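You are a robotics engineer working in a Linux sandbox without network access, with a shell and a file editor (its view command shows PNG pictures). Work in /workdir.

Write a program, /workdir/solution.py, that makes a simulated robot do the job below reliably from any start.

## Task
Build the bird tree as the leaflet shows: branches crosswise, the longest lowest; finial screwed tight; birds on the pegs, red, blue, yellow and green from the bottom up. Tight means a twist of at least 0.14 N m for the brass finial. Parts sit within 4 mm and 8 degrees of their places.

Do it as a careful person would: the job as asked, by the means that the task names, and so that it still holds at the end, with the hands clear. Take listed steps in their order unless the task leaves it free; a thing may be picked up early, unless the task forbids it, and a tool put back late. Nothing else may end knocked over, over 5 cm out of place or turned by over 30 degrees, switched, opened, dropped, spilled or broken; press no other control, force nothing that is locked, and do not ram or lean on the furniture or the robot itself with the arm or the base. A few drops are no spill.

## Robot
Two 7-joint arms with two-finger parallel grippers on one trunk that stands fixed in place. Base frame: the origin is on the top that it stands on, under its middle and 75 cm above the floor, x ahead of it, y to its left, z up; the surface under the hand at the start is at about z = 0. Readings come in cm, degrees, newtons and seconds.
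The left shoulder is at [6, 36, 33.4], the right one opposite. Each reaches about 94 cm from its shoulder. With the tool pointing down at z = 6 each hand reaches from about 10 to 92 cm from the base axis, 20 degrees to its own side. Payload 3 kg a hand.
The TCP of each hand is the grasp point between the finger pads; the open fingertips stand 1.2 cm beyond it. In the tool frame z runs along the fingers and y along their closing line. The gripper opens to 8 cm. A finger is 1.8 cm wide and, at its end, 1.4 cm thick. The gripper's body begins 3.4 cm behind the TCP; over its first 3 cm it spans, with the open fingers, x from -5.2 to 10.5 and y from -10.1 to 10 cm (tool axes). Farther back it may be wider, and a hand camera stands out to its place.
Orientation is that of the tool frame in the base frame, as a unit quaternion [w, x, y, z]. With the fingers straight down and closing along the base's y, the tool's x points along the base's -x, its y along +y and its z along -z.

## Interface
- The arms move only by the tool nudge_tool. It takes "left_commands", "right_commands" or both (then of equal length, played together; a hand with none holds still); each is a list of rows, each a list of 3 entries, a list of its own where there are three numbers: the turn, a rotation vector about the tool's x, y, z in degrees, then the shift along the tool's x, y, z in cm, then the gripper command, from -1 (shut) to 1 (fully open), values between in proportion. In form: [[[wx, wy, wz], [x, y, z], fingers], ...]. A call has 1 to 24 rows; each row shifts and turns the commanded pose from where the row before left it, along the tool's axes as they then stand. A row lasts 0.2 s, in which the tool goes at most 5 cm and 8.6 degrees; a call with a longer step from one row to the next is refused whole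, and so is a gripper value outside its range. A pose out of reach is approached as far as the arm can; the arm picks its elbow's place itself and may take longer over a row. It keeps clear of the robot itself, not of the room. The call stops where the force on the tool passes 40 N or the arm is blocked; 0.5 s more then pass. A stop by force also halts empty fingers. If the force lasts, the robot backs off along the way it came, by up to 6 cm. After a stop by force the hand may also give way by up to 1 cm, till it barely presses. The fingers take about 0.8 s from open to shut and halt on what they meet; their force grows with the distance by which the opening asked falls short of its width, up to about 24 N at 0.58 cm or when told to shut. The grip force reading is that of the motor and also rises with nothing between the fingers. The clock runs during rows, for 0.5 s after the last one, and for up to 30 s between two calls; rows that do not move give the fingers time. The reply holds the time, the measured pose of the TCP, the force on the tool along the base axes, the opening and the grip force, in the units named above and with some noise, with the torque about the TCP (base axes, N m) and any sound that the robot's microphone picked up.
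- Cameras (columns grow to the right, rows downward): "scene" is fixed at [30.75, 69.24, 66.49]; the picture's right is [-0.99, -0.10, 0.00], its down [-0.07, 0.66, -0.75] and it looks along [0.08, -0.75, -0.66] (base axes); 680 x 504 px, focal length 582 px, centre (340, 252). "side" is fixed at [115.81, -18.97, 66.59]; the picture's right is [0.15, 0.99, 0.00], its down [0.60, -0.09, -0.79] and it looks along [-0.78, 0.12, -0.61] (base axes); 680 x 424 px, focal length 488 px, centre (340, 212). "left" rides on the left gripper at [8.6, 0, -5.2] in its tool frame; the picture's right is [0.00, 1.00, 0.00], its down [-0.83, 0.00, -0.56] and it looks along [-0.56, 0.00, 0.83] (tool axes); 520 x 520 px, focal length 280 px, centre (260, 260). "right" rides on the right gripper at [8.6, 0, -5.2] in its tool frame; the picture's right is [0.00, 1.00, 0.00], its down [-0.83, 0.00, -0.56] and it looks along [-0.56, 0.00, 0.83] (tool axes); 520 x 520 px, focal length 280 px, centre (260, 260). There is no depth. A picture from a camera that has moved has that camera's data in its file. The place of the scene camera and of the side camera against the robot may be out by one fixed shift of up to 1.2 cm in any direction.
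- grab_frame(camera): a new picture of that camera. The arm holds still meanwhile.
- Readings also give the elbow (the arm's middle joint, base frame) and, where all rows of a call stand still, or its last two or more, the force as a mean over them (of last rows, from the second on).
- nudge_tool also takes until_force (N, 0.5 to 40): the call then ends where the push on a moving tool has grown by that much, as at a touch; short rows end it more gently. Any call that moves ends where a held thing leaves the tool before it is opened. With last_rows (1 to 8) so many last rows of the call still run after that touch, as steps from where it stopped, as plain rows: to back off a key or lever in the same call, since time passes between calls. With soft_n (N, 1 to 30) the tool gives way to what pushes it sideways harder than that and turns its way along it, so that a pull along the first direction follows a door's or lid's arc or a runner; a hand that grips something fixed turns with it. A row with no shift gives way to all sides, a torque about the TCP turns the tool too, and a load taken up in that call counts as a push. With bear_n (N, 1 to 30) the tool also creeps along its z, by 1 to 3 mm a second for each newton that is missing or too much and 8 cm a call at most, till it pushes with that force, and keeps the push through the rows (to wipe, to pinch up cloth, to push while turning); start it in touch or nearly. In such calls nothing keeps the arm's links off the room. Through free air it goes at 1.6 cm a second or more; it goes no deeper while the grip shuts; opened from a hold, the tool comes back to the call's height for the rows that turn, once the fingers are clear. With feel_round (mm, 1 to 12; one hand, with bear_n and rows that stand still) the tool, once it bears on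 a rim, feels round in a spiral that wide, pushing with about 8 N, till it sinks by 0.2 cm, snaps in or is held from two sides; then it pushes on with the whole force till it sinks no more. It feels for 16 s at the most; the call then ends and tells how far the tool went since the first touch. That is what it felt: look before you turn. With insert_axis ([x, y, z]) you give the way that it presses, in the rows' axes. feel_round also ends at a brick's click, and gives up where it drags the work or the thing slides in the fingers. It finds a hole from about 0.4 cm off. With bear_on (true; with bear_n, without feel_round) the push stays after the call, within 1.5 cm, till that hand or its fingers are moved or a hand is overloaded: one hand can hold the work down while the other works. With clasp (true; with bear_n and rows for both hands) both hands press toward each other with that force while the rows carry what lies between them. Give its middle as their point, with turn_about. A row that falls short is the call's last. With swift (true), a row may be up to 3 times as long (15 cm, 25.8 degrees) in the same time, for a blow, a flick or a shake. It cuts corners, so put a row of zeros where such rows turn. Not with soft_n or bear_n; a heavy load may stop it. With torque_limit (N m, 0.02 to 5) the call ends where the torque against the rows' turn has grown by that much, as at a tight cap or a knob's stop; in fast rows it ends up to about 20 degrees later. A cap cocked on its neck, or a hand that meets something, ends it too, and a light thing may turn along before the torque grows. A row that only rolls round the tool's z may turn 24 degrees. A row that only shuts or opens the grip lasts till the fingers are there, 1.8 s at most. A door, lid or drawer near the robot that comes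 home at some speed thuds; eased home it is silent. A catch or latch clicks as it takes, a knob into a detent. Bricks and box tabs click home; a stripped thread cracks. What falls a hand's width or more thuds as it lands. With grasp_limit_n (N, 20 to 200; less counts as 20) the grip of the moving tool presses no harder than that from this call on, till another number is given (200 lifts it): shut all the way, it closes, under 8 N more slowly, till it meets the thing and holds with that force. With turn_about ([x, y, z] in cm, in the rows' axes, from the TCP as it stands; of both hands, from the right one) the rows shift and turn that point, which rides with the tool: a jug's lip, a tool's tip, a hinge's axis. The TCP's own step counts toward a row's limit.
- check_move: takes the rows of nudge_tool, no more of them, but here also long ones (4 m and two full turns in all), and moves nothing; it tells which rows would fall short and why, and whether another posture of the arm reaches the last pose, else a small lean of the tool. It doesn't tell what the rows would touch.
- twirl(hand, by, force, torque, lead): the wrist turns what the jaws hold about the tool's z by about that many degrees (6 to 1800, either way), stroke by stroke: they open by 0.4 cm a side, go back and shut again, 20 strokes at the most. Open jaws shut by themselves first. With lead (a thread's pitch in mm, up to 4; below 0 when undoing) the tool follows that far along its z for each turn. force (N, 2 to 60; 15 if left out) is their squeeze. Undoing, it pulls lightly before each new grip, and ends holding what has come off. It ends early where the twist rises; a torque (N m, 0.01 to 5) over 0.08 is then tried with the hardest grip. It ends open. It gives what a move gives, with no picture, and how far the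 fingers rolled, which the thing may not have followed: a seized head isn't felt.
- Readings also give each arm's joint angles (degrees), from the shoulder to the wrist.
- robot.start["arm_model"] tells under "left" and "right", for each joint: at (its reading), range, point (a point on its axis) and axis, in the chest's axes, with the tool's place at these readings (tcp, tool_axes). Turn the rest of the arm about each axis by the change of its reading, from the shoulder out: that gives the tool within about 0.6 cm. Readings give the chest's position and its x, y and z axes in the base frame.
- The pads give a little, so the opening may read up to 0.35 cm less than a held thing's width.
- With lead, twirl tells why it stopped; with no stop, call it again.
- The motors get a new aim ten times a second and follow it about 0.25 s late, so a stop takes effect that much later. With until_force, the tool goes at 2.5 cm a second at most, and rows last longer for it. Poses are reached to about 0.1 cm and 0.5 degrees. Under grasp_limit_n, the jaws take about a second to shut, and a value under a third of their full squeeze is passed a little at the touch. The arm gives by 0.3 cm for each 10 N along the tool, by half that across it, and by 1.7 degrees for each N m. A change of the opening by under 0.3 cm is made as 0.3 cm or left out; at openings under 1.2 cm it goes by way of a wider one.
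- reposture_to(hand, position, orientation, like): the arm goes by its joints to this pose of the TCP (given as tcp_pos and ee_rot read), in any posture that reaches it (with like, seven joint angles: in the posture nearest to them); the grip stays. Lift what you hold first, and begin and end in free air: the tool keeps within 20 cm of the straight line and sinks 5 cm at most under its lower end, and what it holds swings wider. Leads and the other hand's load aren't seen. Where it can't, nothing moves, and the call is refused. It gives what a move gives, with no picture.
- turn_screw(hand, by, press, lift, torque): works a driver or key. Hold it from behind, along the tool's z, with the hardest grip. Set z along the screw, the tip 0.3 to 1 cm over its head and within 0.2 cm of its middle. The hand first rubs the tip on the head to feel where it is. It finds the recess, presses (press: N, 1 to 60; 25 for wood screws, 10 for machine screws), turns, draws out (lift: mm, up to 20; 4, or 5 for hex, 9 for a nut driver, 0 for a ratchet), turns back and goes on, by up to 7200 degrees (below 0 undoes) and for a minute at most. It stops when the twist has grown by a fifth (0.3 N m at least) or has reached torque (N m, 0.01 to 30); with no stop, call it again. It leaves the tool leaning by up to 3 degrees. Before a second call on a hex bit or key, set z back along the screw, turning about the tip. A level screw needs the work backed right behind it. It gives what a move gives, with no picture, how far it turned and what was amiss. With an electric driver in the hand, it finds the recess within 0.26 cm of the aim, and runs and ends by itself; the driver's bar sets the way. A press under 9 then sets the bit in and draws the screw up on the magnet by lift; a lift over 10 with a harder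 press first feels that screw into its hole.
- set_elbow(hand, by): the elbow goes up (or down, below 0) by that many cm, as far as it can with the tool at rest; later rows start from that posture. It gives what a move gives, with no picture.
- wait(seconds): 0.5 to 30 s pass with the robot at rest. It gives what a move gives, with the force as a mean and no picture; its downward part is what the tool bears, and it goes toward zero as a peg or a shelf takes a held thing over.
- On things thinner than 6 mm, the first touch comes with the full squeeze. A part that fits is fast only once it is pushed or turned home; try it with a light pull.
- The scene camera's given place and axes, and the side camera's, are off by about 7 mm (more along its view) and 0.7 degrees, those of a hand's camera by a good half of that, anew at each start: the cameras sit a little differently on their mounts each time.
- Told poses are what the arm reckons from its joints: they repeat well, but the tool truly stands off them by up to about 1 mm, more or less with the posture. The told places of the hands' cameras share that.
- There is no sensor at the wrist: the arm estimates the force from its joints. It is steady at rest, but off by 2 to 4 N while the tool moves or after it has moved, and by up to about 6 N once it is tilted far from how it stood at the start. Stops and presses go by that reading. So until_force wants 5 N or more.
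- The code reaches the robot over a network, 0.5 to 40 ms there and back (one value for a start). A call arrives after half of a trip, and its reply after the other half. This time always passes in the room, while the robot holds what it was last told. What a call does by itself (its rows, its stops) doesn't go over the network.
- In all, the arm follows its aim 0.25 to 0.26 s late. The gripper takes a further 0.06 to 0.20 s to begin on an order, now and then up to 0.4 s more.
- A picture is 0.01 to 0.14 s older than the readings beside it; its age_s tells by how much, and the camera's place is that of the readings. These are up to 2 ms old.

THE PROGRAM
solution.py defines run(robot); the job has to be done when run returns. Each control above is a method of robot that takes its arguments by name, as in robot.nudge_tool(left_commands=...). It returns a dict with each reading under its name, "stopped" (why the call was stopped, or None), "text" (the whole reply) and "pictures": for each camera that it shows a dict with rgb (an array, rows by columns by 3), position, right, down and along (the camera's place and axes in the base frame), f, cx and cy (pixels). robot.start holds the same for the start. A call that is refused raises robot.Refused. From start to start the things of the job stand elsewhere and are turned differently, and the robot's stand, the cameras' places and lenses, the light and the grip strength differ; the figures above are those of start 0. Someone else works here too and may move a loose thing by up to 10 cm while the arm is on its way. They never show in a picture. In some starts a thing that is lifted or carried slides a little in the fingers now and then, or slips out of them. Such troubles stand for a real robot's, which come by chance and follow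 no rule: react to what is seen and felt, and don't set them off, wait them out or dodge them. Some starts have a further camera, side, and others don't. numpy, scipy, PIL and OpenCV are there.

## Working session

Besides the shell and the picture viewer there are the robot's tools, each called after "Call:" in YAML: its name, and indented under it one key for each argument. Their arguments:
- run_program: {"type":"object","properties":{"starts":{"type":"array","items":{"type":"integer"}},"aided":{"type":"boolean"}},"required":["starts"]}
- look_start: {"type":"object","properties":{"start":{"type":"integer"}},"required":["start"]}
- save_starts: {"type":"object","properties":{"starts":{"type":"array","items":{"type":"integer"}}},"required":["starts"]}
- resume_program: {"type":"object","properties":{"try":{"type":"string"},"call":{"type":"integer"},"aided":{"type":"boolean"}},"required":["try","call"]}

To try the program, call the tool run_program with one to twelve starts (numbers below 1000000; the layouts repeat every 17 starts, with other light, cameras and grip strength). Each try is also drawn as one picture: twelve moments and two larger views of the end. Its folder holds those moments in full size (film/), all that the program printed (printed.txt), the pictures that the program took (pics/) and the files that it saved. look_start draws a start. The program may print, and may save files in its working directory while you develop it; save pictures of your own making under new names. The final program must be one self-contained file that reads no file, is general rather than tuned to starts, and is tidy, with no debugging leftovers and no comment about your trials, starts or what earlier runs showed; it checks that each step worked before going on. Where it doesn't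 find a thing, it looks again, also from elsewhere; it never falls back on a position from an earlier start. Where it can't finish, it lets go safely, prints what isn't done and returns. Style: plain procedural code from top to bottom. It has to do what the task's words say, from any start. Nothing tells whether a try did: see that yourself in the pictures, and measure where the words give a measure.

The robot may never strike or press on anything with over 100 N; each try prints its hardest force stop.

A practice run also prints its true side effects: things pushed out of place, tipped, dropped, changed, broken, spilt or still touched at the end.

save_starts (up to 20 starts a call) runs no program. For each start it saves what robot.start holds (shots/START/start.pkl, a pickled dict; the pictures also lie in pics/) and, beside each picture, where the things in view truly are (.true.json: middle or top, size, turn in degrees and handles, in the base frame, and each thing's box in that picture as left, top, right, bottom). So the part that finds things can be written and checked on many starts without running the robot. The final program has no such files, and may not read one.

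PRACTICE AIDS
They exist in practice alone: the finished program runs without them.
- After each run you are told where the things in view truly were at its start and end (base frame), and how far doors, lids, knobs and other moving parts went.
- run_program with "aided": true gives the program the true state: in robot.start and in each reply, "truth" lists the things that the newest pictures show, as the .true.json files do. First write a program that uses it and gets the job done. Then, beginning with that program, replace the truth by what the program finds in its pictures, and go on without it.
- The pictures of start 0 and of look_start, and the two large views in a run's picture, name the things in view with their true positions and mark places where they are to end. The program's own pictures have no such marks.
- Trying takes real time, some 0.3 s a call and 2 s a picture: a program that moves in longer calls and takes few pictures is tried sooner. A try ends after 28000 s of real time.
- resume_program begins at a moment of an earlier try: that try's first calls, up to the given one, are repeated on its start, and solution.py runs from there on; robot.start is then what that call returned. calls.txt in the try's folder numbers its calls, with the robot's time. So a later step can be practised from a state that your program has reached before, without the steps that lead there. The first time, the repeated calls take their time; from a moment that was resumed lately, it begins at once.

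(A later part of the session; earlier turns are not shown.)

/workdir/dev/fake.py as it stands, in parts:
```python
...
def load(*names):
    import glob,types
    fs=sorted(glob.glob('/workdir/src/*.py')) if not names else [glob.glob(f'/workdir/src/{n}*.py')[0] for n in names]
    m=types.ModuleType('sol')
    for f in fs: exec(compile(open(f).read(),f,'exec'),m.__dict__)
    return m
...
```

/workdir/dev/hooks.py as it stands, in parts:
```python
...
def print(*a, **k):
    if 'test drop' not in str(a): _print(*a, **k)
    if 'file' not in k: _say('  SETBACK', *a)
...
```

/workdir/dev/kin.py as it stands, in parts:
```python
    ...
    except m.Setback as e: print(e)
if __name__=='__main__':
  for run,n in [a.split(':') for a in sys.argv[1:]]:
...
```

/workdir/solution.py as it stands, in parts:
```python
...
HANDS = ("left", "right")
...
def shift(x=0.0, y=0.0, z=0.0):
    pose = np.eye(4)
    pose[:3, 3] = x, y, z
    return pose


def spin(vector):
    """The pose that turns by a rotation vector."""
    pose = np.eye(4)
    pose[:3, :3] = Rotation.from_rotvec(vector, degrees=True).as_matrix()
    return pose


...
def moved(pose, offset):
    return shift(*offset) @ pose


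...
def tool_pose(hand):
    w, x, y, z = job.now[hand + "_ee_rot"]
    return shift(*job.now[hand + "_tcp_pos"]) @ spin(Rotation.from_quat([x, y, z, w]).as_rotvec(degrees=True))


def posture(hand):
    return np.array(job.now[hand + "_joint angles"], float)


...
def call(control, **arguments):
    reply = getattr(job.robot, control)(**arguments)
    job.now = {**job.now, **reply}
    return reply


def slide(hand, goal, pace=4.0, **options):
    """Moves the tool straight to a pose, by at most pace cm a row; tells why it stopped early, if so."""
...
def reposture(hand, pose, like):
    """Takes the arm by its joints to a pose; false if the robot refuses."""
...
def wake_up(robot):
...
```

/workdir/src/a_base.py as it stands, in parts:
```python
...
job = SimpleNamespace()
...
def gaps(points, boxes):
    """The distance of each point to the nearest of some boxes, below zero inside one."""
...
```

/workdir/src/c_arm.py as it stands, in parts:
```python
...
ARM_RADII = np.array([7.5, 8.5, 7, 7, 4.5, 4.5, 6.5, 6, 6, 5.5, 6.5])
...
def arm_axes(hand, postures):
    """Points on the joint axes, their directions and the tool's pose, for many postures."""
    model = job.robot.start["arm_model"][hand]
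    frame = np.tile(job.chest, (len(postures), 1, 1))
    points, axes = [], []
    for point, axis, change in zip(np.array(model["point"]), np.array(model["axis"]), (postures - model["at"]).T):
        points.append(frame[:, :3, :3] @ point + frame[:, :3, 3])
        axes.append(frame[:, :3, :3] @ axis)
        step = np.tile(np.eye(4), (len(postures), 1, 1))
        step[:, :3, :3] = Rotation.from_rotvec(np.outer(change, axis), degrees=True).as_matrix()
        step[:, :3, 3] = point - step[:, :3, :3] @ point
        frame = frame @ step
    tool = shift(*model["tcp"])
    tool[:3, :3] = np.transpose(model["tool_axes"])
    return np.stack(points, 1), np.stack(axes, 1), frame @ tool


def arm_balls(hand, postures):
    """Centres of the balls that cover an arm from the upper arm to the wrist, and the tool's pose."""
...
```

```bash
cd /workdir && ls runs/027_start76/pics && cat dev/fake.py | head -70 && cat > dev/d23.py <<'E'
import sys, pickle, numpy as np
sys.path.insert(0, '/workdir/dev')
src = ''.join(open(f'/workdir/src/{f}').read() + '\n' for f in ('a_base.py', 'b_shapes.py', 'c_arm.py'))
exec(src)
np.set_printoptions(precision=1, suppress=True, linewidth=200)
import glob
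ck = sorted(glob.glob('/workdir/runs/023_start76/ck/*.pkl'), key=lambda s: int(s.split('/')[-1][:-4]))[2]
state, now, start = pickle.load(open(ck, 'rb'))
vars(job).update(state); job.now = now; job.robot = SimpleNamespace(start=start)
print(job.site[:3, 3], job.leaflet[0][0], job.leaflet[0][1])
for hand, q in (('left', [65.9, 37.7, 1.3, 93, -55.6, 64.6, -55.8]), ('left', [70, 52, -6.5, 83, -76, 85, -45]), ('right', [64, 57, 0, 67, -25, 86, -35])):
    q = np.array([q], float)
    P, A, T = arm_axes(hand, q)
    print(hand, 'joints', P[0], 'tcp', T[0, :3, 3])
    C = arm_balls(hand, q)[0][0]
    for c, r in zip(C, ARM_RADII): print(c, r, gaps(c[None], job.leaflet) - r, gaps(c[None], job.fixed) - r)
E
python dev/d23.py
```

```text
003_right.json
003_right.png
039_scene.json
039_scene.png
040_side.json
040_side.png
041_right.json
041_right.png
import pickle,sys,importlib.util,subprocess,numpy as np
class Refused(Exception): pass
class Fake:
    Refused=Refused
    def __init__(s,i): s.start=pickle.load(open(f'/workdir/shots/{i}/start.pkl','rb'))
def load(*names):
    import glob,types
    fs=sorted(glob.glob('/workdir/src/*.py')) if not names else [glob.glob(f'/workdir/src/{n}*.py')[0] for n in names]
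    m=types.ModuleType('sol')
    for f in fs: exec(compile(open(f).read(),f,'exec'),m.__dict__)
    return m
import glob,types
def data(i,m):
    "loads survey data of start i into module m's job; returns dict of view lists"
    f=sorted(glob.glob(f'/workdir/runs/*_start{i}/data.pkl'))[-1]
    D=pickle.load(open(f,'rb'));r=Fake(i%17);m.wake_up(r);m.job.site=D.pop('site')
    for k in D: D[k]=[types.SimpleNamespace(**{**v,'rgb':v['rgb'].astype(np.float32),'kinds':{}}) for v in D[k]]
    for vs in D.values():
        for v in vs:
            if v.camera in m.HANDS:
                t=v.told@np.linalg.inv(m.CAMERA_MOUNT);t[:3,3]=v.tool[:3,3];v.tool=t;v.told=t@m.CAMERA_MOUNT;v.opening=8.0
    return D
import cv2
from PIL import Image
def logviews(m,run):
    out=[]
    for tag,cam,r in pickle.load(open(f'/workdir/runs/{run}/log.pkl','rb')):
        p=r['pictures'][cam];R=np.stack([p['right'],p['down'],p['along']],1)@m.CAMERA_MOUNT[:3,:3].T
        m.job.now[cam+'_tcp_pos']=p['position']-R@m.CAMERA_MOUNT[:3,3]-{'left':np.array([.08,-.055,0]),'right':np.array([-.07,-.06,.03])}.get(cam,0)
        v=m.as_view(cam,r['pictures'][cam]);v.tag=tag;out.append(v)
    return out
def overlay(m,shape,seen,v,size=300,half=None,covers=(),centre=None):
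    c=m.apply(seen,(shape.corners.mean(0) if centre is None else np.array(centre))[None])[0]
    if half is None: half=np.linalg.norm(shape.corners-shape.corners.mean(0),axis=1).max()*1.25
    x=m.project(v,c[None],np.eye(4))[0];w=half/max(c[2],1)*v.focal;k=size/2/w
    A=np.array([[k,0,size/2-k*x[0]],[0,k,size/2-k*x[1]]])
    im=cv2.warpAffine(v.rgb,A,(size,size),flags=cv2.INTER_CUBIC);im=(255*(np.clip(im,0,255)/255)**.75).astype(np.uint8)
    p,n,wt,o=m.visible_edges(shape,v,seen,covers)
    for q,oo in zip(m.project(v,p,np.linalg.inv(seen))@A[:,:2].T+A[:,2],o):
        cv2.circle(im,tuple(int(a) for a in np.rint(q*8)),5,(0,255,255) if oo else (255,0,255),-1,cv2.LINE_AA,3)
    return im
def show(ims,cols,f='/workdir/dev/o.png'):
    ims=list(ims)
    while len(ims)%cols: ims.append(ims[0]*0)
    Image.fromarray(np.vstack([np.hstack(ims[i:i+cols]) for i in range(0,len(ims),cols)])).save(f)
import json
def truth(i):
    T={}
    for f in glob.glob(f'/workdir/shots/{i%17}/pics/*.true.json'):
        for t in json.load(open(f))['things']: T[(t['name'],tuple(t['centre']))]=t
    return list(T.values())
STARTS=[1,13,0,4,7,10,11,12]
def surveyed(i,m):
    "sets m.job up as after get_bearings; returns the views"
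    fs=sorted(glob.glob(f'/workdir/runs/*_start{i}/data2.pkl'))
    if fs:
        D=pickle.load(open(fs[-1],'rb'));m.wake_up(Fake(i%17))
        for k in ('site','lens','cast','leaflet'): setattr(m.job,k,D[k])
        return [types.SimpleNamespace(**{**v,'rgb':v['rgb'].astype(np.float32),'kinds':{}}) for v in D['views']]
    D=data(i,m)
    for h in m.HANDS: m.calibrate(h,D['base_'+h]);m.calibrate(h,[v for v in D['base_'+h]+D['table']+D['over'] if v.camera==h]);m.balance_colours(h,D['base_'+h])
    m.locate_leaflet(D['table']+D['over'][1:3])
    return D['table']+D['base_left']+D['base_right']
def restore(m,run,n):
    "job as at a checkpoint"
    state,now,start=pickle.load(open(glob.glob(f'/workdir/runs/{run}*/ck/{n}.pkl')[0],'rb'))
    vars(m.job).clear();vars(m.job).update(state);m.job.now=now;m.job.robot=types.SimpleNamespace(start=start,Refused=Refused);m.job.worked_out={}
    for p,k in zip(m.job.parts,m.kit()): p.shape=k.shape;p.swelling=getattr(p,'swelling',None);p.misses=getattr(p,'misses',0);p.cramped=False
    m.job.base.shape=m.base_shape()
    m.job.due=next(p for p in m.job.parts if not p.built);return m.job.due
[ 52.5 -17.    0. ] [[  0.9  -0.   -0.5  26.9]
 [  0.    1.   -0.  -19. ]
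 [  0.5   0.    0.9  12.1]
 [  0.    0.    0.    1. ]] [ 1.6 21.4 15.8]
left joints [[  6.   36.   33.4]
 [  6.   36.   33.4]
 [ 13.9  18.4  58.4]
 [ 16.4  12.3  53.4]
 [ 29.7 -19.5  34.6]
 [ 29.7 -19.5  34.6]
 [ 36.9 -24.4  23.8]] tcp [ 43.6 -21.5  17.1]
[13.9 18.4 58.4] 7.5 [28.7] [11.1]
[16.4 12.3 53.4] 8.5 [20.4] [7.6]
[20.4  2.9 55.5] 7.0 [21.9] [9.5]
[23.  -3.4 49.6] 7.0 [16.2] [12.1]
[ 30.6 -10.3  49.7] 4.5 [20.8] [22.7]
[ 32.9 -15.9  44.4] 4.5 [17.3] [18.9]
[ 35.2 -21.6  39.2] 6.5 [12.9] [14.7]
[ 29.7 -19.5  34.6] 6.0 [6.2] [10.9]
[ 30.1 -23.4  32.4] 6.0 [5.2] [9.2]
[ 30.5 -27.2  30.3] 5.5 [4.9] [8.6]
[ 27.1 -28.7  33.6] 6.5 [3.1] [3.8]
left joints [[  6.   36.   33.4]
 [  6.   36.   33.4]
 [ 14.5  12.6  52.9]
 [ 17.1   8.2  46.4]
 [ 32.3 -21.3  25.3]
 [ 32.3 -21.3  25.3]
 [ 43.8 -21.8  17.6]] tcp [ 52.4 -16.8  16.2]
[14.5 12.6 52.9] 7.5 [21.3] [7.3]
[17.1  8.2 46.4] 8.5 [12.4] [6.1]
[21.2 -1.3 47.7] 7.0 [14.2] [10.2]
[24.3 -6.9 41.4] 7.0 [8.4] [14.1]
[ 30.1 -15.4  41.8] 4.5 [13.5] [16.4]
[ 32.8 -20.4  36.2] 4.5 [11.2] [14.7]
[ 35.6 -25.4  30.6] 6.5 [8.5] [13.]
[ 32.3 -21.3  25.3] 6.0 [3.6] [13.1]
[ 34.  -23.9  22.1] 6.0 [3.4] [14.4]
[ 35.7 -26.5  19. ] 5.5 [3.8] [16.7]
[ 31.4 -29.   19.7] 6.5 [-0.6] [11.]
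right joints [[  6.  -36.   33.4]
 [  6.  -36.   33.4]
 [ 17.6 -12.2  50.6]
 [ 19.6  -8.2  43.7]
 [ 35.6  24.6  29.1]
 [ 35.6  24.6  29.1]
 [ 40.6  25.3  16.2]] tcp [42.4 19.4  8.3]
[ 17.6 -12.2  50.6] 7.5 [16.7] [9.5]
[19.6 -8.2 43.7] 8.5 [8.7] [8.4]
[23.9  0.8 47. ] 7.0 [13.7] [12.9]
[27.2  7.5 41.9] 7.0 [10.7] [17.]
[22.9 14.1 35.4] 4.5 [10.4] [11.3]
[25.8 20.  30.9] 4.5 [14.6] [9.]
[28.7 26.  26.4] 6.5 [18.2] [7.1]
[35.6 24.6 29.1] 6.0 [20.6] [13.9]
[37.2 27.7 26.4] 6.0 [23.3] [15.]
[38.9 30.8 23.7] 5.5 [26.5] [17.1]
[38.  33.8 27.6] 6.5 [28.7] [14.]
```

```bash
cd /workdir && python - <<'E'
import cv2, numpy as np, json
a=cv2.imread('runs/027_start76/pics/040_side.png'); b=cv2.imread('runs/027_start76/pics/039_scene.png')
a=cv2.resize(a[0:260,60:400],None,fx=2.6,fy=2.6,interpolation=cv2.INTER_CUBIC)
b=cv2.resize(b[0:260,0:340],None,fx=2.6,fy=2.6,interpolation=cv2.INTER_CUBIC)
cv2.imwrite('dev/o.png',np.hstack([a,b]))
for n in ('040_side','039_scene'): print(json.load(open(f'runs/027_start76/pics/{n}.json')))
E
```

```text
{'position': [137.08, -132.1, 104.45], 'right': [0.8233, 0.5676, 0.0], 'down': [0.3116, -0.452, -0.8358], 'along': [-0.4744, 0.6881, -0.549], 'f': 582.5, 'cx': 340.0, 'cy': 212.0, 'age_s': 0.127}
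{'position': [100.22, -79.43, 65.82], 'right': [0.8104, 0.5859, 0.0], 'down': [0.349, -0.4827, -0.8033], 'along': [-0.4706, 0.651, -0.5956], 'f': 626.9, 'cx': 340.0, 'cy': 252.0, 'age_s': 0.115}
```

View /workdir/dev/o.png

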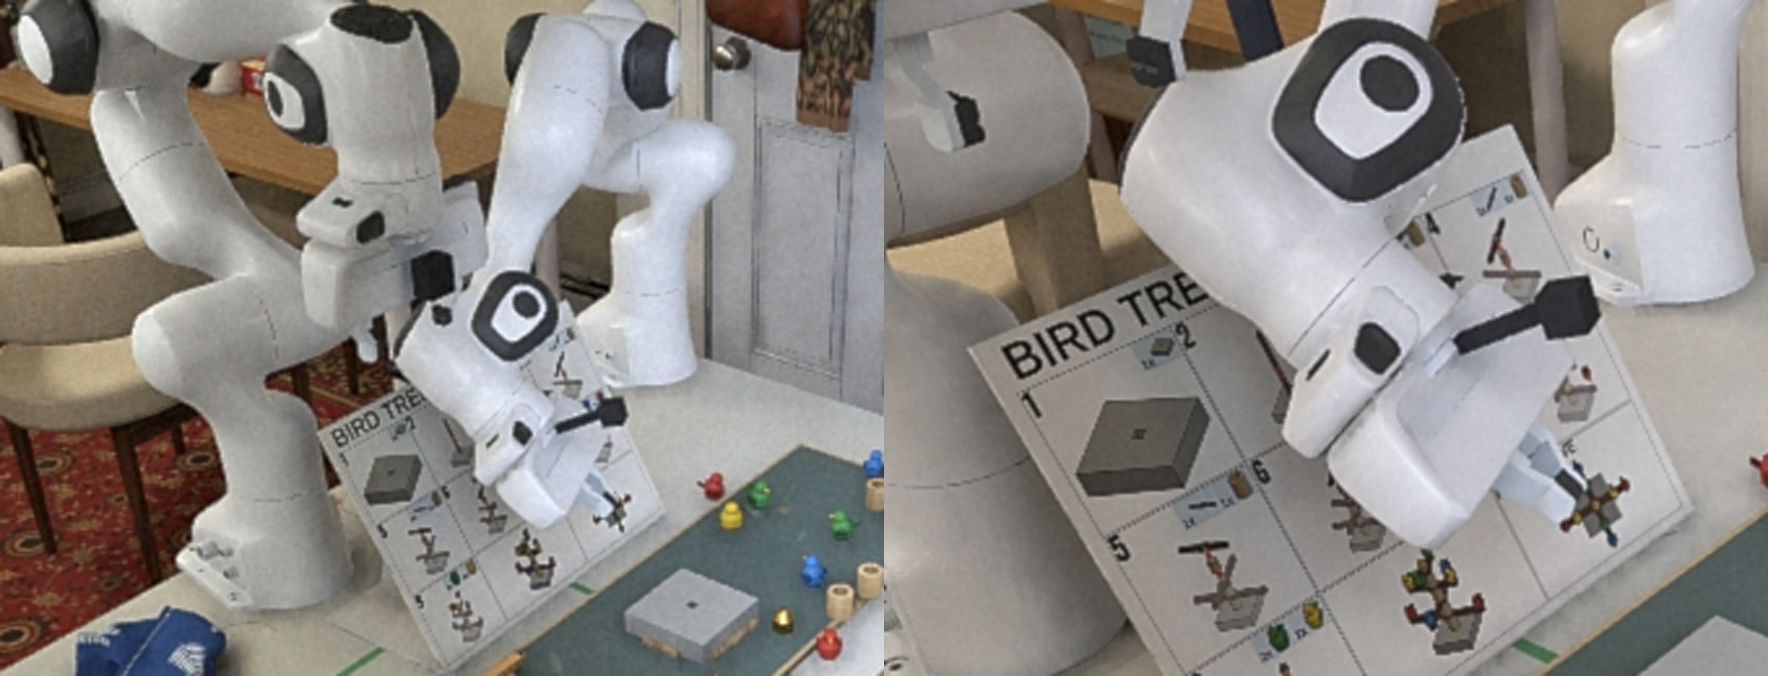

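```bash
cd /workdir && cat > dev/x_lean.py <<'E'

import pickle
np.set_printoptions(precision=1, suppress=True, linewidth=200)
def run(robot):
    start = pickle.load(open('/workdir/shots/8/start.pkl', 'rb'))
    class R:
        Refused = robot.Refused
        def __getattr__(s, n): return getattr(robot, n)
    r = R(); r.start = start; wake_up(r); call('wait', seconds=0.5)
    job.aim = {h: tool_pose(h) for h in HANDS}
    def leant(): return [l for l in job.now['text'].split('\n') if 'leant' in l]
    def go(hand, q):
        q = np.array(q, float)
        try: return reposture(hand, arm_axes(hand, q[None])[2][0], q)
        except Setback as e: return 'stopped'
    def scan(tag, j1, j3, j4s, j5, j6, j7, top=46):
        go('left', [j1, 22, j3, j4s - 22, j5, j6, j7])
        for j2 in np.arange(30, top, 1.5):
            ok = go('left', [j1, j2, j3, j4s - j2, j5, j6, j7])
            if ok is not True or leant(): break
        print(tag, ok, posture('left'), leant(), job.now['left_ft_force'], job.now['left_wrist_torque'], job.now['left_tcp_pos'])
        if tag == 'base': print(job.now['text'])
        go('left', [j1, 22, j3, j4s - 22, j5, j6, j7])
    scan('base', 67, 0, 131, -55, 64, -56)
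    scan('wrist up', 67, 0, 115, -55, 64, -56)
    scan('j5', 67, 0, 131, -20, 64, -56, 43)
    scan('j6', 67, 0, 131, -55, 50, -56, 43)
    scan('j1 60', 60, 0, 131, -55, 64, -56, 43)
    scan('j1 72', 72, 0, 131, -55, 64, -56, 43)
E
cat src/[a-c]*.py dev/x_lean.py > solution.py
```

```text
(no output)
```

Call:
resume_program:
  try: "023_start76"
  call: 3

```text
start 76: the program ran to its end; ended at 52 s after 47 calls; force stops 0; side effects: none; picture: runs/028_start76/film.png
truly, at the start (base frame, cm): square tree stem middle [41.7, -44.0, 2.5], turned -102.0 degrees; wooden spacer middle [65.2, -5.1, 2.8], turned -163.0 degrees; perching bird middle [67.4, -11.1, 1.9], turned 37.0 degrees; perching bird middle [36.5, 9.1, 1.9], turned 129.0 degrees; perching bird middle [52.3, 24.7, 3.1], turned -172.0 degrees; wooden spacer middle [65.8, 0.8, 2.8], turned -80.0 degrees; long branch middle [52.3, -41.5, 2.2], turned 90.0 degrees; perching bird middle [59.7, -1.7, 3.1], turned -102.0 degrees; longest branch middle [47.0, -47.0, 2.2], turned 90.0 degrees; wooden spacer middle [61.9, 15.0, 2.8], turned -156.0 degrees; perching bird middle [43.7, 3.3, 3.1], turned 41.0 degrees; perching bird middle [63.0, 22.2, 3.1], turned 112.0 degrees; perching bird middle [43.6, 9.6, 3.1], turned 79.0 degrees; wooden spacer middle [56.4, 18.7, 2.8], turned 86.0 degrees; shortest branch middle [65.8, -28.1, 2.2], turned 145.0 degrees; perching bird middle [57.1, 9.5, 3.1], turned -69.0 degrees
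truly, at the end (base frame, cm): square tree stem middle [41.7, -44.0, 2.5], turned -102.0 degrees; wooden spacer middle [65.2, -5.1, 2.8], turned -163.0 degrees; perching bird middle [67.4, -11.1, 1.9], turned 37.0 degrees; perching bird middle [36.5, 9.1, 1.9], turned 129.0 degrees; perching bird middle [52.3, 24.7, 3.1], turned -172.0 degrees; wooden spacer middle [65.8, 0.8, 2.8], turned -80.0 degrees; long branch middle [52.3, -41.5, 2.2], turned 90.0 degrees; perching bird middle [59.7, -1.7, 3.1], turned -102.0 degrees; longest branch middle [47.0, -47.0, 2.2], turned 90.0 degrees; wooden spacer middle [61.9, 15.0, 2.8], turned -156.0 degrees; perching bird middle [43.7, 3.3, 3.1], turned 41.0 degrees; perching bird middle [63.0, 22.2, 3.1], turned 112.0 degrees; perching bird middle [43.6, 9.6, 3.1], turned 79.0 degrees; wooden spacer middle [56.4, 18.7, 2.8], turned 86.0 degrees; shortest branch middle [65.8, -28.1, 2.2], turned 145.0 degrees; perching bird middle [57.1, 9.5, 3.1], turned -69.0 degrees
base True [ 65.5  37.4   1.8  93.6 -56.   64.3 -55.5] ['the left forearm leant on something, up to 7 N'] [1.3, 1.0, 1.4] [-0.16, 0.25, -0.09] [43.53, -21.39, 17.03]
time: 13.6
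left_tcp_pos: [43.53, -21.39, 17.03]
left_ee_rot: [-0.076, 0.895, 0.197, 0.394]
left_ft_force: [1.3, 1.0, 1.4]
left_wrist_torque: [-0.16, 0.25, -0.09]
left_width: 8.0
left_gripper_force: 0.1
left_joint angles: [65.5, 37.4, 1.8, 93.6, -56.0, 64.3, -55.5]
left_elbow: [16.41, 12.49, 53.49]
right_tcp_pos: [37.97, -42.0, 44.02]
right_ee_rot: [0.0, 0.0, 1.0, 0.0]
right_ft_force: [-0.7, -2.1, -1.6]
right_wrist_torque: [0.35, -0.05, 0.02]
right_width: 8.0
right_gripper_force: 0.2
right_joint angles: [-10.1, -42.9, -0.3, 141.3, -0.3, 81.6, -10.4]
right_elbow: [-9.2, -33.31, 62.19]
the left forearm leant on something, up to 7 N
chest position: [0.0, -0.01, 33.41]
chest axes: [[1.0, 0.0, 0.0], [0.0, 1.0, 0.0], [0.0, 0.0, 1.0]]
wrist up False [ 64.3  22.2   3.3  92.5 -55.8  64.9 -55.7] [] [0.2, 1.6, -1.1] [-0.15, -0.05, -0.15] [44.31, -23.44, 36.04]
j5 stopped [ 65.7  41.2   1.6  89.6 -21.1  64.3 -55.6] ['the left forearm leant on something, up to 16 N'] [0.2, 1.2, -1.4] [-0.08, 0.02, -0.11] [36.16, -22.03, 11.27]
j6 True [ 66.2  37.6   1.   93.3 -55.7  50.5 -55.6] ['the left forearm leant on something, up to 4 N'] [-0.9, -1.0, -0.5] [0.04, -0.14, 0.03] [41.65, -26.56, 17.01]
j1 60 True [ 59.3  42.    0.9  88.9 -55.5  64.3 -55.7] [] [-0.7, 0.5, -0.6] [-0.12, 0.0, -0.15] [50.89, -17.73, 14.88]
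j1 72 True [ 70.7  32.9   1.6  97.7 -55.7  64.7 -55.6] ['the left forearm leant on something, up to 13 N'] [-0.3, 0.3, 0.9] [-0.11, 0.07, -0.15] [37.89, -22.92, 19.16]
```

```bash
cd /workdir && cat > dev/d24.py <<'E'
import sys, pickle, json, numpy as np
src = ''.join(open(f'/workdir/src/{f}').read() + '\n' for f in ('a_base.py', 'b_shapes.py', 'c_arm.py'))
exec(src)
np.set_printoptions(precision=1, suppress=True, linewidth=200)
start = pickle.load(open('/workdir/shots/8/start.pkl', 'rb'))
wake_up(SimpleNamespace(start=start))
def draw(png, qs, crop, k):
    c = json.load(open(png[:-3] + 'json')); im = cv2.imread(png)
    x0, y0, x1, y1 = crop
    im = cv2.resize(im[y0:y1, x0:x1], None, fx=k, fy=k, interpolation=cv2.INTER_CUBIC)
    R = np.array([c['right'], c['down'], c['along']])
    for hand, q in qs.items():
        C = arm_balls(hand, np.array([q], float))[0][0]
        for n, (p, r) in enumerate(zip(C, ARM_RADII)):
            e = R @ (p - c['position']); u = ((e[:2] / e[2] * c['f'] + (c['cx'], c['cy'])) - (x0, y0)) * k
            cv2.circle(im, tuple(int(a) for a in u), int(r / e[2] * c['f'] * k), (0, 0, 255) if hand == 'left' else (255, 0, 0), 1, cv2.LINE_AA)
            cv2.putText(im, str(n), tuple(int(a) for a in u), 0, 0.5, (0, 160, 0), 1)
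    return im
if __name__ == '__main__':
    qs = dict(left=[65.9, 37.7, 1.3, 93, -55.6, 64.6, -55.8], right=[-10.1, -42.9, -0.3, 141.3, -0.3, 81.6, -10.4])
    a = draw('/workdir/runs/027_start76/pics/040_side.png', qs, (60, 0, 400, 260), 2.4)
    b = draw('/workdir/runs/027_start76/pics/039_scene.png', qs, (0, 0, 340, 260), 2.4)
    cv2.imwrite('/workdir/dev/o.png', np.hstack([a, b]))
    for h in HANDS: print(h, np.array(start['arm_model'][h]['axis']), start['arm_model'][h]['at'])
E
python dev/d24.py
```

```text
left [[ 0.   0.  -1. ]
 [ 0.7  0.7  0. ]
 [-0.2  0.3 -0.9]
 [ 0.6  0.8  0.1]
 [-0.7  0.5  0.5]
 [ 0.6  0.8 -0. ]
 [-0.   0.   1. ]] [47.67, 20.11, -9.52, 102.4, 3.88, 57.79, 36.68]
right [[ 0.   0.   1. ]
 [ 0.1  1.   0. ]
 [-0.5  0.   0.9]
 [ 0.   1.  -0. ]
 [ 0.8 -0.  -0.5]
 [ 0.   1.  -0. ]
 [ 0.  -0.  -1. ]] [-3.07, -31.26, 1.75, 154.43, 0.95, 56.75, -2.31]
```

View /workdir/dev/o.png

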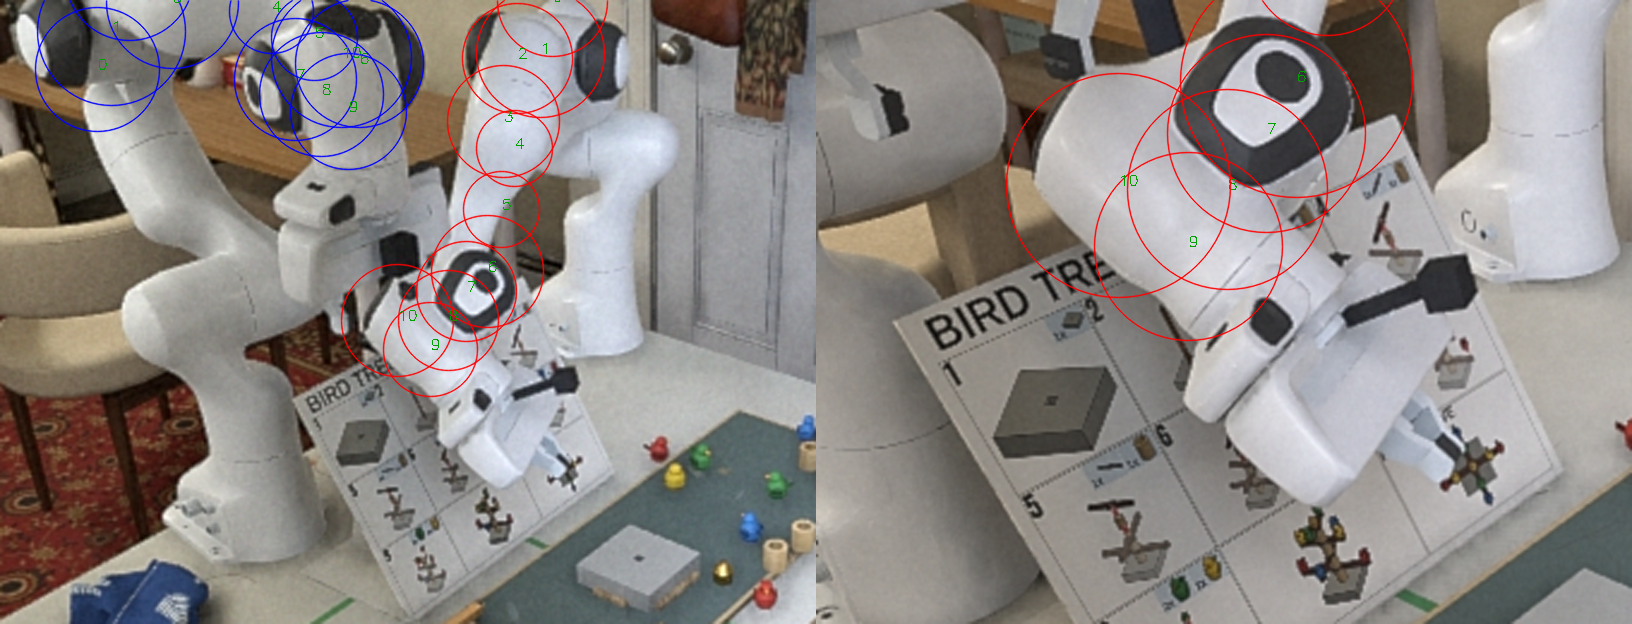

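```bash
cd /workdir && python - <<'E'
s=open('dev/x_lean.py').read()
s=s[:s.index("    def scan(")]+'''    def scan(tag, qs):
        for q in qs:
            ok = go('right', q)
            if ok is not True or leant(): print(tag, ok, posture('right'), leant())
            if ok == 'stopped' or leant(): break
        else: print(tag, 'free', posture('right'))
    go('right', [20, 10, 0, 100, 0, 70, -35])
    scan('j1 at j2=20', [[j1, 20, 0, 80, 0, 70, -35] for j1 in range(40, 86, 3)])
    go('right', [40, 20, 0, 80, 0, 70, -35])
    scan('j1 at j2=55', [[j1, 55, 0, 55, 0, 70, -35] for j1 in range(40, 80, 2)])
    go('right', [40, 40, 0, 55, 0, 70, -35])
    scan('j2 at j1=50', [[50, j2, 0, 110 - j2, 0, 70, -35] for j2 in range(50, 74, 3)])
'''
open('dev/x_lean.py','w').write(s)
E
cat src/[a-c]*.py dev/x_lean.py > solution.py
python - <<'E'
import pickle,glob,numpy as np
np.set_printoptions(precision=1,suppress=True)
for r in sorted(glob.glob('/workdir/runs/023_*')):
    ck=sorted(glob.glob(r+'/ck/*.pkl'))[0]; st=pickle.load(open(ck,'rb'))[0]
    F,h,_=st['leaflet'][0]
    top=[(F@np.array([h[0]-0.3,s*h[1],h[2]-0.5,1]))[:3] for s in (-1,1)]
    js=[pickle.load(open(f,'rb'))['now']['right_joint angles'][:2] for f in glob.glob(r+'/fits/*.pkl')]
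    print(r[-7:],*top,'max right j1',max(js))
E
```

```text
start69 [ 20.3 -46.5  26. ] [18.4 -3.8 26. ] max right j1 [94.9, 25.9]
start70 [ 19.6 -42.3  26. ] [18.7  0.5 26. ] max right j1 [65.7, 32.3]
start71 [ 20.3 -43.   26. ] [19.7 -0.2 26. ] max right j1 [67.7, 36.3]
start72 [ 20.3 -38.4  26. ] [20.5  4.4 26. ] max right j1 [65.7, 48.5]
start73 [ 20.2 -38.4  26. ] [20.4  4.4 26. ] max right j1 [54.0, 55.8]
start74 [ 20.4 -39.9  26. ] [20.6  2.9 26. ] max right j1 [50.3, 26.8]
start75 [ 19.8 -49.3  26. ] [20.5 -6.5 26. ] max right j1 [55.4, 47.6]
start76 [ 20.8 -40.5  26. ] [20.1  2.3 26. ] max right j1 [65.6, 41.6]
start77 [ 20.1 -39.5  26. ] [19.6  3.3 26. ] max right j1 [66.2, 45.8]
start78 [ 20.5 -41.   26. ] [17.6  1.7 26. ] max right j1 [76.9, 55.3]
start79 [ 20.4 -38.5  26. ] [20.3  4.3 26. ] max right j1 [55.3, 46.5]
start80 [ 20.3 -41.5  26. ] [19.9  1.3 26. ] max right j1 [68.9, 40.0]
```

Call:
resume_program:
  try: "023_start76"
  call: 3

```text
start 76: the program ran to its end; ended at 36 s after 41 calls; force stops 0; side effects: none; picture: runs/029_start76/film.png
truly, at the start (base frame, cm): square tree stem middle [41.7, -44.0, 2.5], turned -102.0 degrees; wooden spacer middle [65.2, -5.1, 2.8], turned -163.0 degrees; perching bird middle [67.4, -11.1, 1.9], turned 37.0 degrees; perching bird middle [36.5, 9.1, 1.9], turned 129.0 degrees; perching bird middle [52.3, 24.7, 3.1], turned -172.0 degrees; wooden spacer middle [65.8, 0.8, 2.8], turned -80.0 degrees; long branch middle [52.3, -41.5, 2.2], turned 90.0 degrees; perching bird middle [59.7, -1.7, 3.1], turned -102.0 degrees; longest branch middle [47.0, -47.0, 2.2], turned 90.0 degrees; wooden spacer middle [61.9, 15.0, 2.8], turned -156.0 degrees; perching bird middle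 [43.7, 3.3, 3.1], turned 41.0 degrees; perching bird middle [63.0, 22.2, 3.1], turned 112.0 degrees; perching bird middle [43.6, 9.6, 3.1], turned 79.0 degrees; wooden spacer middle [56.4, 18.7, 2.8], turned 86.0 degrees; shortest branch middle [65.8, -28.1, 2.2], turned 145.0 degrees; perching bird middle [57.1, 9.5, 3.1], turned -69.0 degrees
truly, at the end (base frame, cm): square tree stem middle [41.7, -44.0, 2.5], turned -102.0 degrees; wooden spacer middle [65.2, -5.1, 2.8], turned -163.0 degrees; perching bird middle [67.4, -11.1, 1.9], turned 37.0 degrees; perching bird middle [36.5, 9.1, 1.9], turned 129.0 degrees; perching bird middle [52.3, 24.7, 3.1], turned -172.0 degrees; wooden spacer middle [65.8, 0.8, 2.8], turned -80.0 degrees; long branch middle [52.3, -41.5, 2.2], turned 90.0 degrees; perching bird middle [59.7, -1.7, 3.1], turned -102.0 degrees; longest branch middle [47.0, -47.0, 2.2], turned 90.0 degrees; wooden spacer middle [61.9, 15.0, 2.8], turned -156.0 degrees; perching bird middle [43.7, 3.3, 3.1], turned 41.0 degrees; perching bird middle [63.0, 22.2, 3.1], turned 112.0 degrees; perching bird middle [43.6, 9.6, 3.1], turned 79.0 degrees; wooden spacer middle [56.4, 18.7, 2.8], turned 86.0 degrees; shortest branch middle [65.8, -28.1, 2.2], turned 145.0 degrees; perching bird middle [57.1, 9.5, 3.1], turned -69.0 degrees
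j1 at j2=20 False [ 60.6  20.    4.1  80.   -1.4  70.1 -34.3] []
j1 at j2=20 False [ 60.6  20.    4.1  80.   -1.4  70.1 -34.3] []
j1 at j2=20 False [ 60.6  20.    4.1  80.   -1.4  70.1 -34.3] []
j1 at j2=20 False [ 60.6  20.    4.1  80.   -1.4  70.1 -34.3] []
j1 at j2=20 False [ 60.6  20.    4.1  80.   -1.4  70.1 -34.3] []
j1 at j2=20 False [ 60.6  20.    4.1  80.   -1.4  70.1 -34.3] []
j1 at j2=20 False [ 60.6  20.    4.1  80.   -1.4  70.1 -34.3] []
j1 at j2=20 free [ 60.6  20.    4.1  80.   -1.4  70.1 -34.3]
j1 at j2=55 False [ 60.2  54.9   3.3  55.3  -2.9  69.9 -33.9] []
j1 at j2=55 False [ 60.2  54.9   3.3  55.3  -2.9  69.9 -33.9] []
j1 at j2=55 False [ 60.2  54.9   3.3  55.3  -2.9  69.9 -33.9] []
j1 at j2=55 False [ 60.2  54.9   3.3  55.3  -2.9  69.9 -33.9] []
j1 at j2=55 False [ 73.4  55.    1.2  55.1  -1.2  70.1 -34.5] []
j1 at j2=55 False [ 73.4  55.    1.2  55.1  -1.2  70.1 -34.5] []
j1 at j2=55 free [ 73.4  55.    1.2  55.1  -1.2  70.1 -34.5]
j2 at j1=50 True [ 49.   50.    1.7  59.9  -1.2  70.1 -34.7] ['the right wrist leant on something, up to 14 N']
```

```bash
cd /workdir && grep -H leant runs/02[03]_*/log.txt | cut -c1-200; python - <<'E'
import pickle,glob,numpy as np
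for r,n in (('69',394),('72',436),('76',488)):
    for f in sorted(glob.glob(f'/workdir/runs/023_start{r}/fits/*.pkl')):
        k=int(f.split('/')[-1][:4])
        if abs(k-n)<=10:
            d=pickle.load(open(f,'rb'))['now']; print(r,f.split('/')[-1],d['right_joint angles'],d['right_tcp_pos'],d['left_joint angles'])
E
for p in 69:394 72:436 76:488; do r=${p%:*}; n=${p#*:}; sed -n "$((n-4)),$((n+2))p" runs/023_start$r/calls.txt | tr '\n' ';'; echo; done
```

```text
runs/023_start69/log.txt:[122 202s]    ! reposture_to  ['the left forearm leant on something, up to 7 N']
runs/023_start69/log.txt:[394 772s]    ! reposture_to  ['the right upper arm leant on something, up to 4 N']
runs/023_start72/log.txt:[112 184s]    ! reposture_to  ['the left forearm leant on something, up to 4 N']
runs/023_start72/log.txt:[436 802s]    ! nudge_tool  ['the right upper arm leant on something, up to 6 N']
runs/023_start74/log.txt:[115 182s]    ! reposture_to  ['the left forearm leant on something, up to 10 N']
runs/023_start76/log.txt:[120 195s]    ! reposture_to stopped (left hand): the arm was blocked; the commanded pose is now the measured one ['the left forearm leant on something, up to 50 N']
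runs/023_start76/log.txt:[125 203s]    ! reposture_to  ['the left forearm leant on something, up to 5 N']
runs/023_start76/log.txt:[488 910s]    ! nudge_tool  ['the right upper arm leant on something, up to 14 N']
69 0385_hand.pkl [29.1, 35.5, 2.9, 100.5, -0.4, 73.1, 3.1] [52.91, -6.66, 10.15] [-9.6, -42.9, -0.8, 141.3, -0.5, 81.6, -10.2]
69 0385_sag.pkl [29.1, 35.5, 2.9, 100.5, -0.4, 73.1, 3.1] [52.91, -6.66, 10.15] [-9.6, -42.9, -0.8, 141.3, -0.5, 81.6, -10.2]
69 0391_mate.pkl [50.0, 9.2, 4.4, 135.0, -63.6, 52.6, -47.3] [42.96, -1.21, 18.09] [-9.6, -42.9, -0.8, 141.3, -0.5, 81.6, -10.2]
69 0391_seat.pkl [50.0, 9.2, 4.4, 135.0, -63.6, 52.6, -47.3] [42.96, -1.21, 18.09] [-9.6, -42.9, -0.8, 141.3, -0.5, 81.6, -10.2]
69 0397_refit.pkl [94.9, 25.9, -40.5, 136.3, 138.3, 5.2, 69.8] [40.58, -4.36, 8.95] [-9.6, -42.9, -0.8, 141.3, -0.5, 81.6, -10.2]
69 0402_hand.pkl [90.5, 34.4, -35.6, 128.9, 135.3, 6.7, 76.2] [42.66, -1.2, 5.94] [-9.6, -42.9, -0.8, 141.3, -0.5, 81.6, -10.2]
72 0431_mate.pkl [-5.1, 32.9, 3.6, 90.5, 35.1, 85.0, 46.2] [66.96, -26.36, 22.3] [-9.6, -42.9, -0.8, 141.4, -0.7, 81.5, -10.2]
72 0431_seat.pkl [-5.1, 32.9, 3.6, 90.5, 35.1, 85.0, 46.2] [66.96, -26.36, 22.3] [-9.6, -42.9, -0.8, 141.4, -0.7, 81.5, -10.2]
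72 0437_refit.pkl [65.7, 48.5, 3.3, 82.0, -25.4, 81.7, -28.1] [35.8, 18.15, 8.46] [-9.6, -42.9, -0.8, 141.4, -0.7, 81.5, -10.2]
72 0442_hand.pkl [61.8, 49.2, 2.0, 85.0, -26.9, 76.8, -29.7] [40.16, 14.94, 5.96] [-9.6, -42.9, -0.8, 141.4, -0.7, 81.5, -10.2]
72 0446_hand.pkl [24.1, -19.3, 4.5, 164.3, -63.3, 26.0, -74.9] [40.61, -18.89, 20.54] [-9.6, -42.9, -0.8, 141.4, -0.6, 81.5, -10.2]
72 0446_mate.pkl [24.1, -19.3, 4.5, 164.3, -63.3, 26.0, -74.9] [40.61, -18.89, 20.54] [-9.6, -42.9, -0.8, 141.4, -0.6, 81.5, -10.2]
76 0478_hand.pkl [28.7, 39.8, 3.5, 101.6, 3.3, 44.9, 33.3] [59.35, -1.61, 6.07] [-10.1, -42.8, -0.4, 141.3, -0.2, 81.5, -10.3]
76 0489_refit.pkl [65.6, 41.6, -2.3, 97.7, -49.7, 50.3, -57.5] [42.97, 19.84, 8.5] [-10.1, -42.9, -0.4, 141.4, -0.2, 81.5, -10.3]
76 0494_hand.pkl [62.3, 50.0, -2.6, 87.1, -48.9, 50.1, -61.4] [48.06, 21.13, 5.9] [-10.1, -42.9, -0.4, 141.4, -0.2, 81.5, -10.3]
390 764.5 s reposture_to;391 764.5 s grab_frame;392 768.7 s nudge_tool;393 772.0 s reposture_to;394 775.2 s reposture_to;395 775.2 s grab_frame;396 776.4 s nudge_tool;
432 797.7 s nudge_tool;433 799.9 s reposture_to;434 801.7 s reposture_to;435 801.7 s grab_frame;436 802.8 s nudge_tool;437 802.8 s grab_frame;438 805.0 s nudge_tool;
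484 901.4 s nudge_tool;485 906.2 s nudge_tool;486 909.6 s reposture_to;487 909.7 s grab_frame;488 910.8 s nudge_tool;489 910.9 s grab_frame;490 913.0 s nudge_tool;
```

```bash
cd /workdir && python - <<'E'
s=open('dev/x_lean.py').read()
s=s[:s.index("    def scan(")]+'''    go('right', [20, 10, 0, 100, 0, 70, -35])
    print(go('right', [55, 25, -2.3, 105, -49.7, 50.3, -57.5]), leant())
    print(go('right', [62, 39, -2.3, 97.7, -49.7, 50.3, -57.5]), leant())
    print(go('right', [65.6, 41.6, -2.3, 97.7, -49.7, 50.3, -57.5]), posture('right'), leant())
    T = job.aim['right']
    for way in ((0, 1, 0), (0, -1, 0), (0, 0, -1), (-1, 0, 0)):
        for k in (2, 4, 6):
            try: s = slide('right', T @ shift(*np.array(way) * k))
            except Setback as e: s = str(e)
            print(way, k, s, posture('right'), job.now['right_elbow'], job.now['right_ft_force'], leant())
            if leant():
                robot.grab_frame(camera='side'); robot.grab_frame(camera='left'); break
        slide('right', T)
'''
open('dev/x_lean.py','w').write(s)
E
cat src/[a-c]*.py dev/x_lean.py > solution.py
```

```text
(no output)
```

Call:
resume_program:
  try: "023_start76"
  call: 3

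```text
start 76: the program ran to its end; ended at 28 s after 21 calls; force stops 0; side effects: none; picture: runs/030_start76/film.png
truly, at the start (base frame, cm): square tree stem middle [41.7, -44.0, 2.5], turned -102.0 degrees; wooden spacer middle [65.2, -5.1, 2.8], turned -163.0 degrees; perching bird middle [67.4, -11.1, 1.9], turned 37.0 degrees; perching bird middle [36.5, 9.1, 1.9], turned 129.0 degrees; perching bird middle [52.3, 24.7, 3.1], turned -172.0 degrees; wooden spacer middle [65.8, 0.8, 2.8], turned -80.0 degrees; long branch middle [52.3, -41.5, 2.2], turned 90.0 degrees; perching bird middle [59.7, -1.7, 3.1], turned -102.0 degrees; longest branch middle [47.0, -47.0, 2.2], turned 90.0 degrees; wooden spacer middle [61.9, 15.0, 2.8], turned -156.0 degrees; perching bird middle [43.7, 3.3, 3.1], turned 41.0 degrees; perching bird middle [63.0, 22.2, 3.1], turned 112.0 degrees; perching bird middle [43.6, 9.6, 3.1], turned 79.0 degrees; wooden spacer middle [56.4, 18.7, 2.8], turned 86.0 degrees; shortest branch middle [65.8, -28.1, 2.2], turned 145.0 degrees; perching bird middle [57.1, 9.5, 3.1], turned -69.0 degrees
truly, at the end (base frame, cm): square tree stem middle [41.7, -44.0, 2.5], turned -102.0 degrees; wooden spacer middle [65.2, -5.1, 2.8], turned -163.0 degrees; perching bird middle [67.4, -11.1, 1.9], turned 37.0 degrees; perching bird middle [36.5, 9.1, 1.9], turned 129.0 degrees; perching bird middle [52.3, 24.7, 3.1], turned -172.0 degrees; wooden spacer middle [65.8, 0.8, 2.8], turned -80.0 degrees; long branch middle [52.3, -41.5, 2.2], turned 90.0 degrees; perching bird middle [59.7, -1.7, 3.1], turned -102.0 degrees; longest branch middle [47.0, -47.0, 2.2], turned 90.0 degrees; wooden spacer middle [61.9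, 15.0, 2.8], turned -156.0 degrees; perching bird middle [43.7, 3.3, 3.1], turned 41.0 degrees; perching bird middle [63.0, 22.2, 3.1], turned 112.0 degrees; perching bird middle [43.6, 9.6, 3.1], turned 79.0 degrees; wooden spacer middle [56.4, 18.7, 2.8], turned 86.0 degrees; shortest branch middle [65.8, -28.1, 2.2], turned 145.0 degrees; perching bird middle [57.1, 9.5, 3.1], turned -69.0 degrees
True []
True []
True [ 64.8  41.6  -1.5  97.7 -50.4  50.5 -57.2] []
(0, 1, 0) 2 None [ 64.8  38.6  -1.7 102.8 -51.8  48.8 -55.2] [17.4, -12.39, 52.91] [-0.3, -1.5, 0.8] []
(0, 1, 0) 4 None [ 64.8  36.1  -2.1 107.3 -53.1  47.4 -53.4] [17.01, -13.32, 54.1] [1.6, -0.8, 1.0] []
(0, 1, 0) 6 None [ 64.8  33.6  -2.5 111.7 -54.6  46.  -51.5] [16.71, -14.11, 55.22] [1.3, -0.5, 0.0] []
(0, -1, 0) 2 None [ 64.2  44.5  -0.3  92.5 -49.5  52.5 -58.9] [18.18, -10.81, 50.19] [-0.5, -3.5, 0.8] []
(0, -1, 0) 4 None [ 64.2  47.6   0.1  87.  -48.4  54.4 -60.8] [18.6, -10.01, 48.61] [1.0, -2.1, -0.4] []
(0, -1, 0) 6 None [ 64.2  51.1   0.5  80.7 -47.2  56.6 -63. ] [18.89, -9.19, 46.81] [-1.0, -2.4, -0.2] []
(0, 0, -1) 2 None [ 64.6  39.7   0.3  98.3 -50.2  52.5 -57.2] [17.3, -11.97, 52.4] [0.5, -0.4, 1.3] []
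(0, 0, -1) 4 None [ 65.2  37.9   1.   98.8 -49.4  54.2 -57.5] [16.71, -12.38, 53.31] [-0.5, -1.6, 1.4] []
(0, 0, -1) 6 None [ 65.9  36.3   1.8  98.9 -48.6  56.1 -57.9] [16.11, -12.79, 54.01] [0.6, -1.4, 1.6] []
(-1, 0, 0) 2 None [ 64.8  42.8   0.3  97.2 -51.4  51.3 -55.1] [17.7, -11.1, 51.0] [-0.3, -0.4, -0.3] []
(-1, 0, 0) 4 None [ 65.9  44.3   0.6  96.5 -51.5  51.6 -53.4] [17.28, -10.39, 50.31] [0.8, -1.6, 0.9] []
(-1, 0, 0) 6 None [ 68.5  45.8  -0.8  95.8 -50.3  51.3 -52.4] [16.5, -9.62, 49.51] [1.4, -1.4, 1.4] []
```

View /workdir/start0/pics/000_side.png

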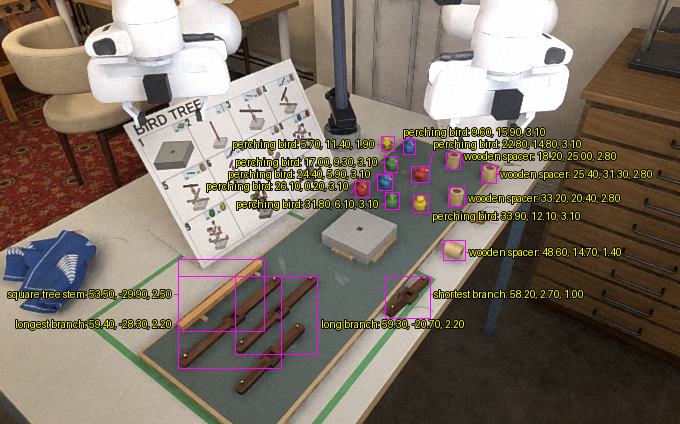

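```bash
cd /workdir && python - <<'E'
s=open('dev/x_lean.py').read()
s=s[:s.index("    def scan(")]+'''    now = pickle.load(open('/workdir/runs/023_start76/fits/0489_refit.pkl', 'rb'))['now']
    w, x, y, z = now['right_ee_rot']
    goal = shift(*now['right_tcp_pos']) @ spin(Rotation.from_quat([x, y, z, w]).as_rotvec(degrees=True))
    T = job.aim['right']
    print(posture('right'), job.now['right_elbow'], job.now['right_ft_force'], T[:3, 3], leant(), posture('left'))
    robot.grab_frame(camera='side'); robot.grab_frame(camera='scene'); robot.grab_frame(camera='left')
    for k in range(1, 7):
        s = slide('right', moved(T, (goal - T)[:3, 3] * k / 6))
        print(k, s, posture('right'), job.now['right_elbow'], job.now['right_ft_force'], leant())
'''
open('dev/x_lean.py','w').write(s)
E
cat src/[a-c]*.py dev/x_lean.py > solution.py
```

```text
Traceback (most recent call last):
  File "<stdin>", line 2, in <module>
ValueError: substring not found
```

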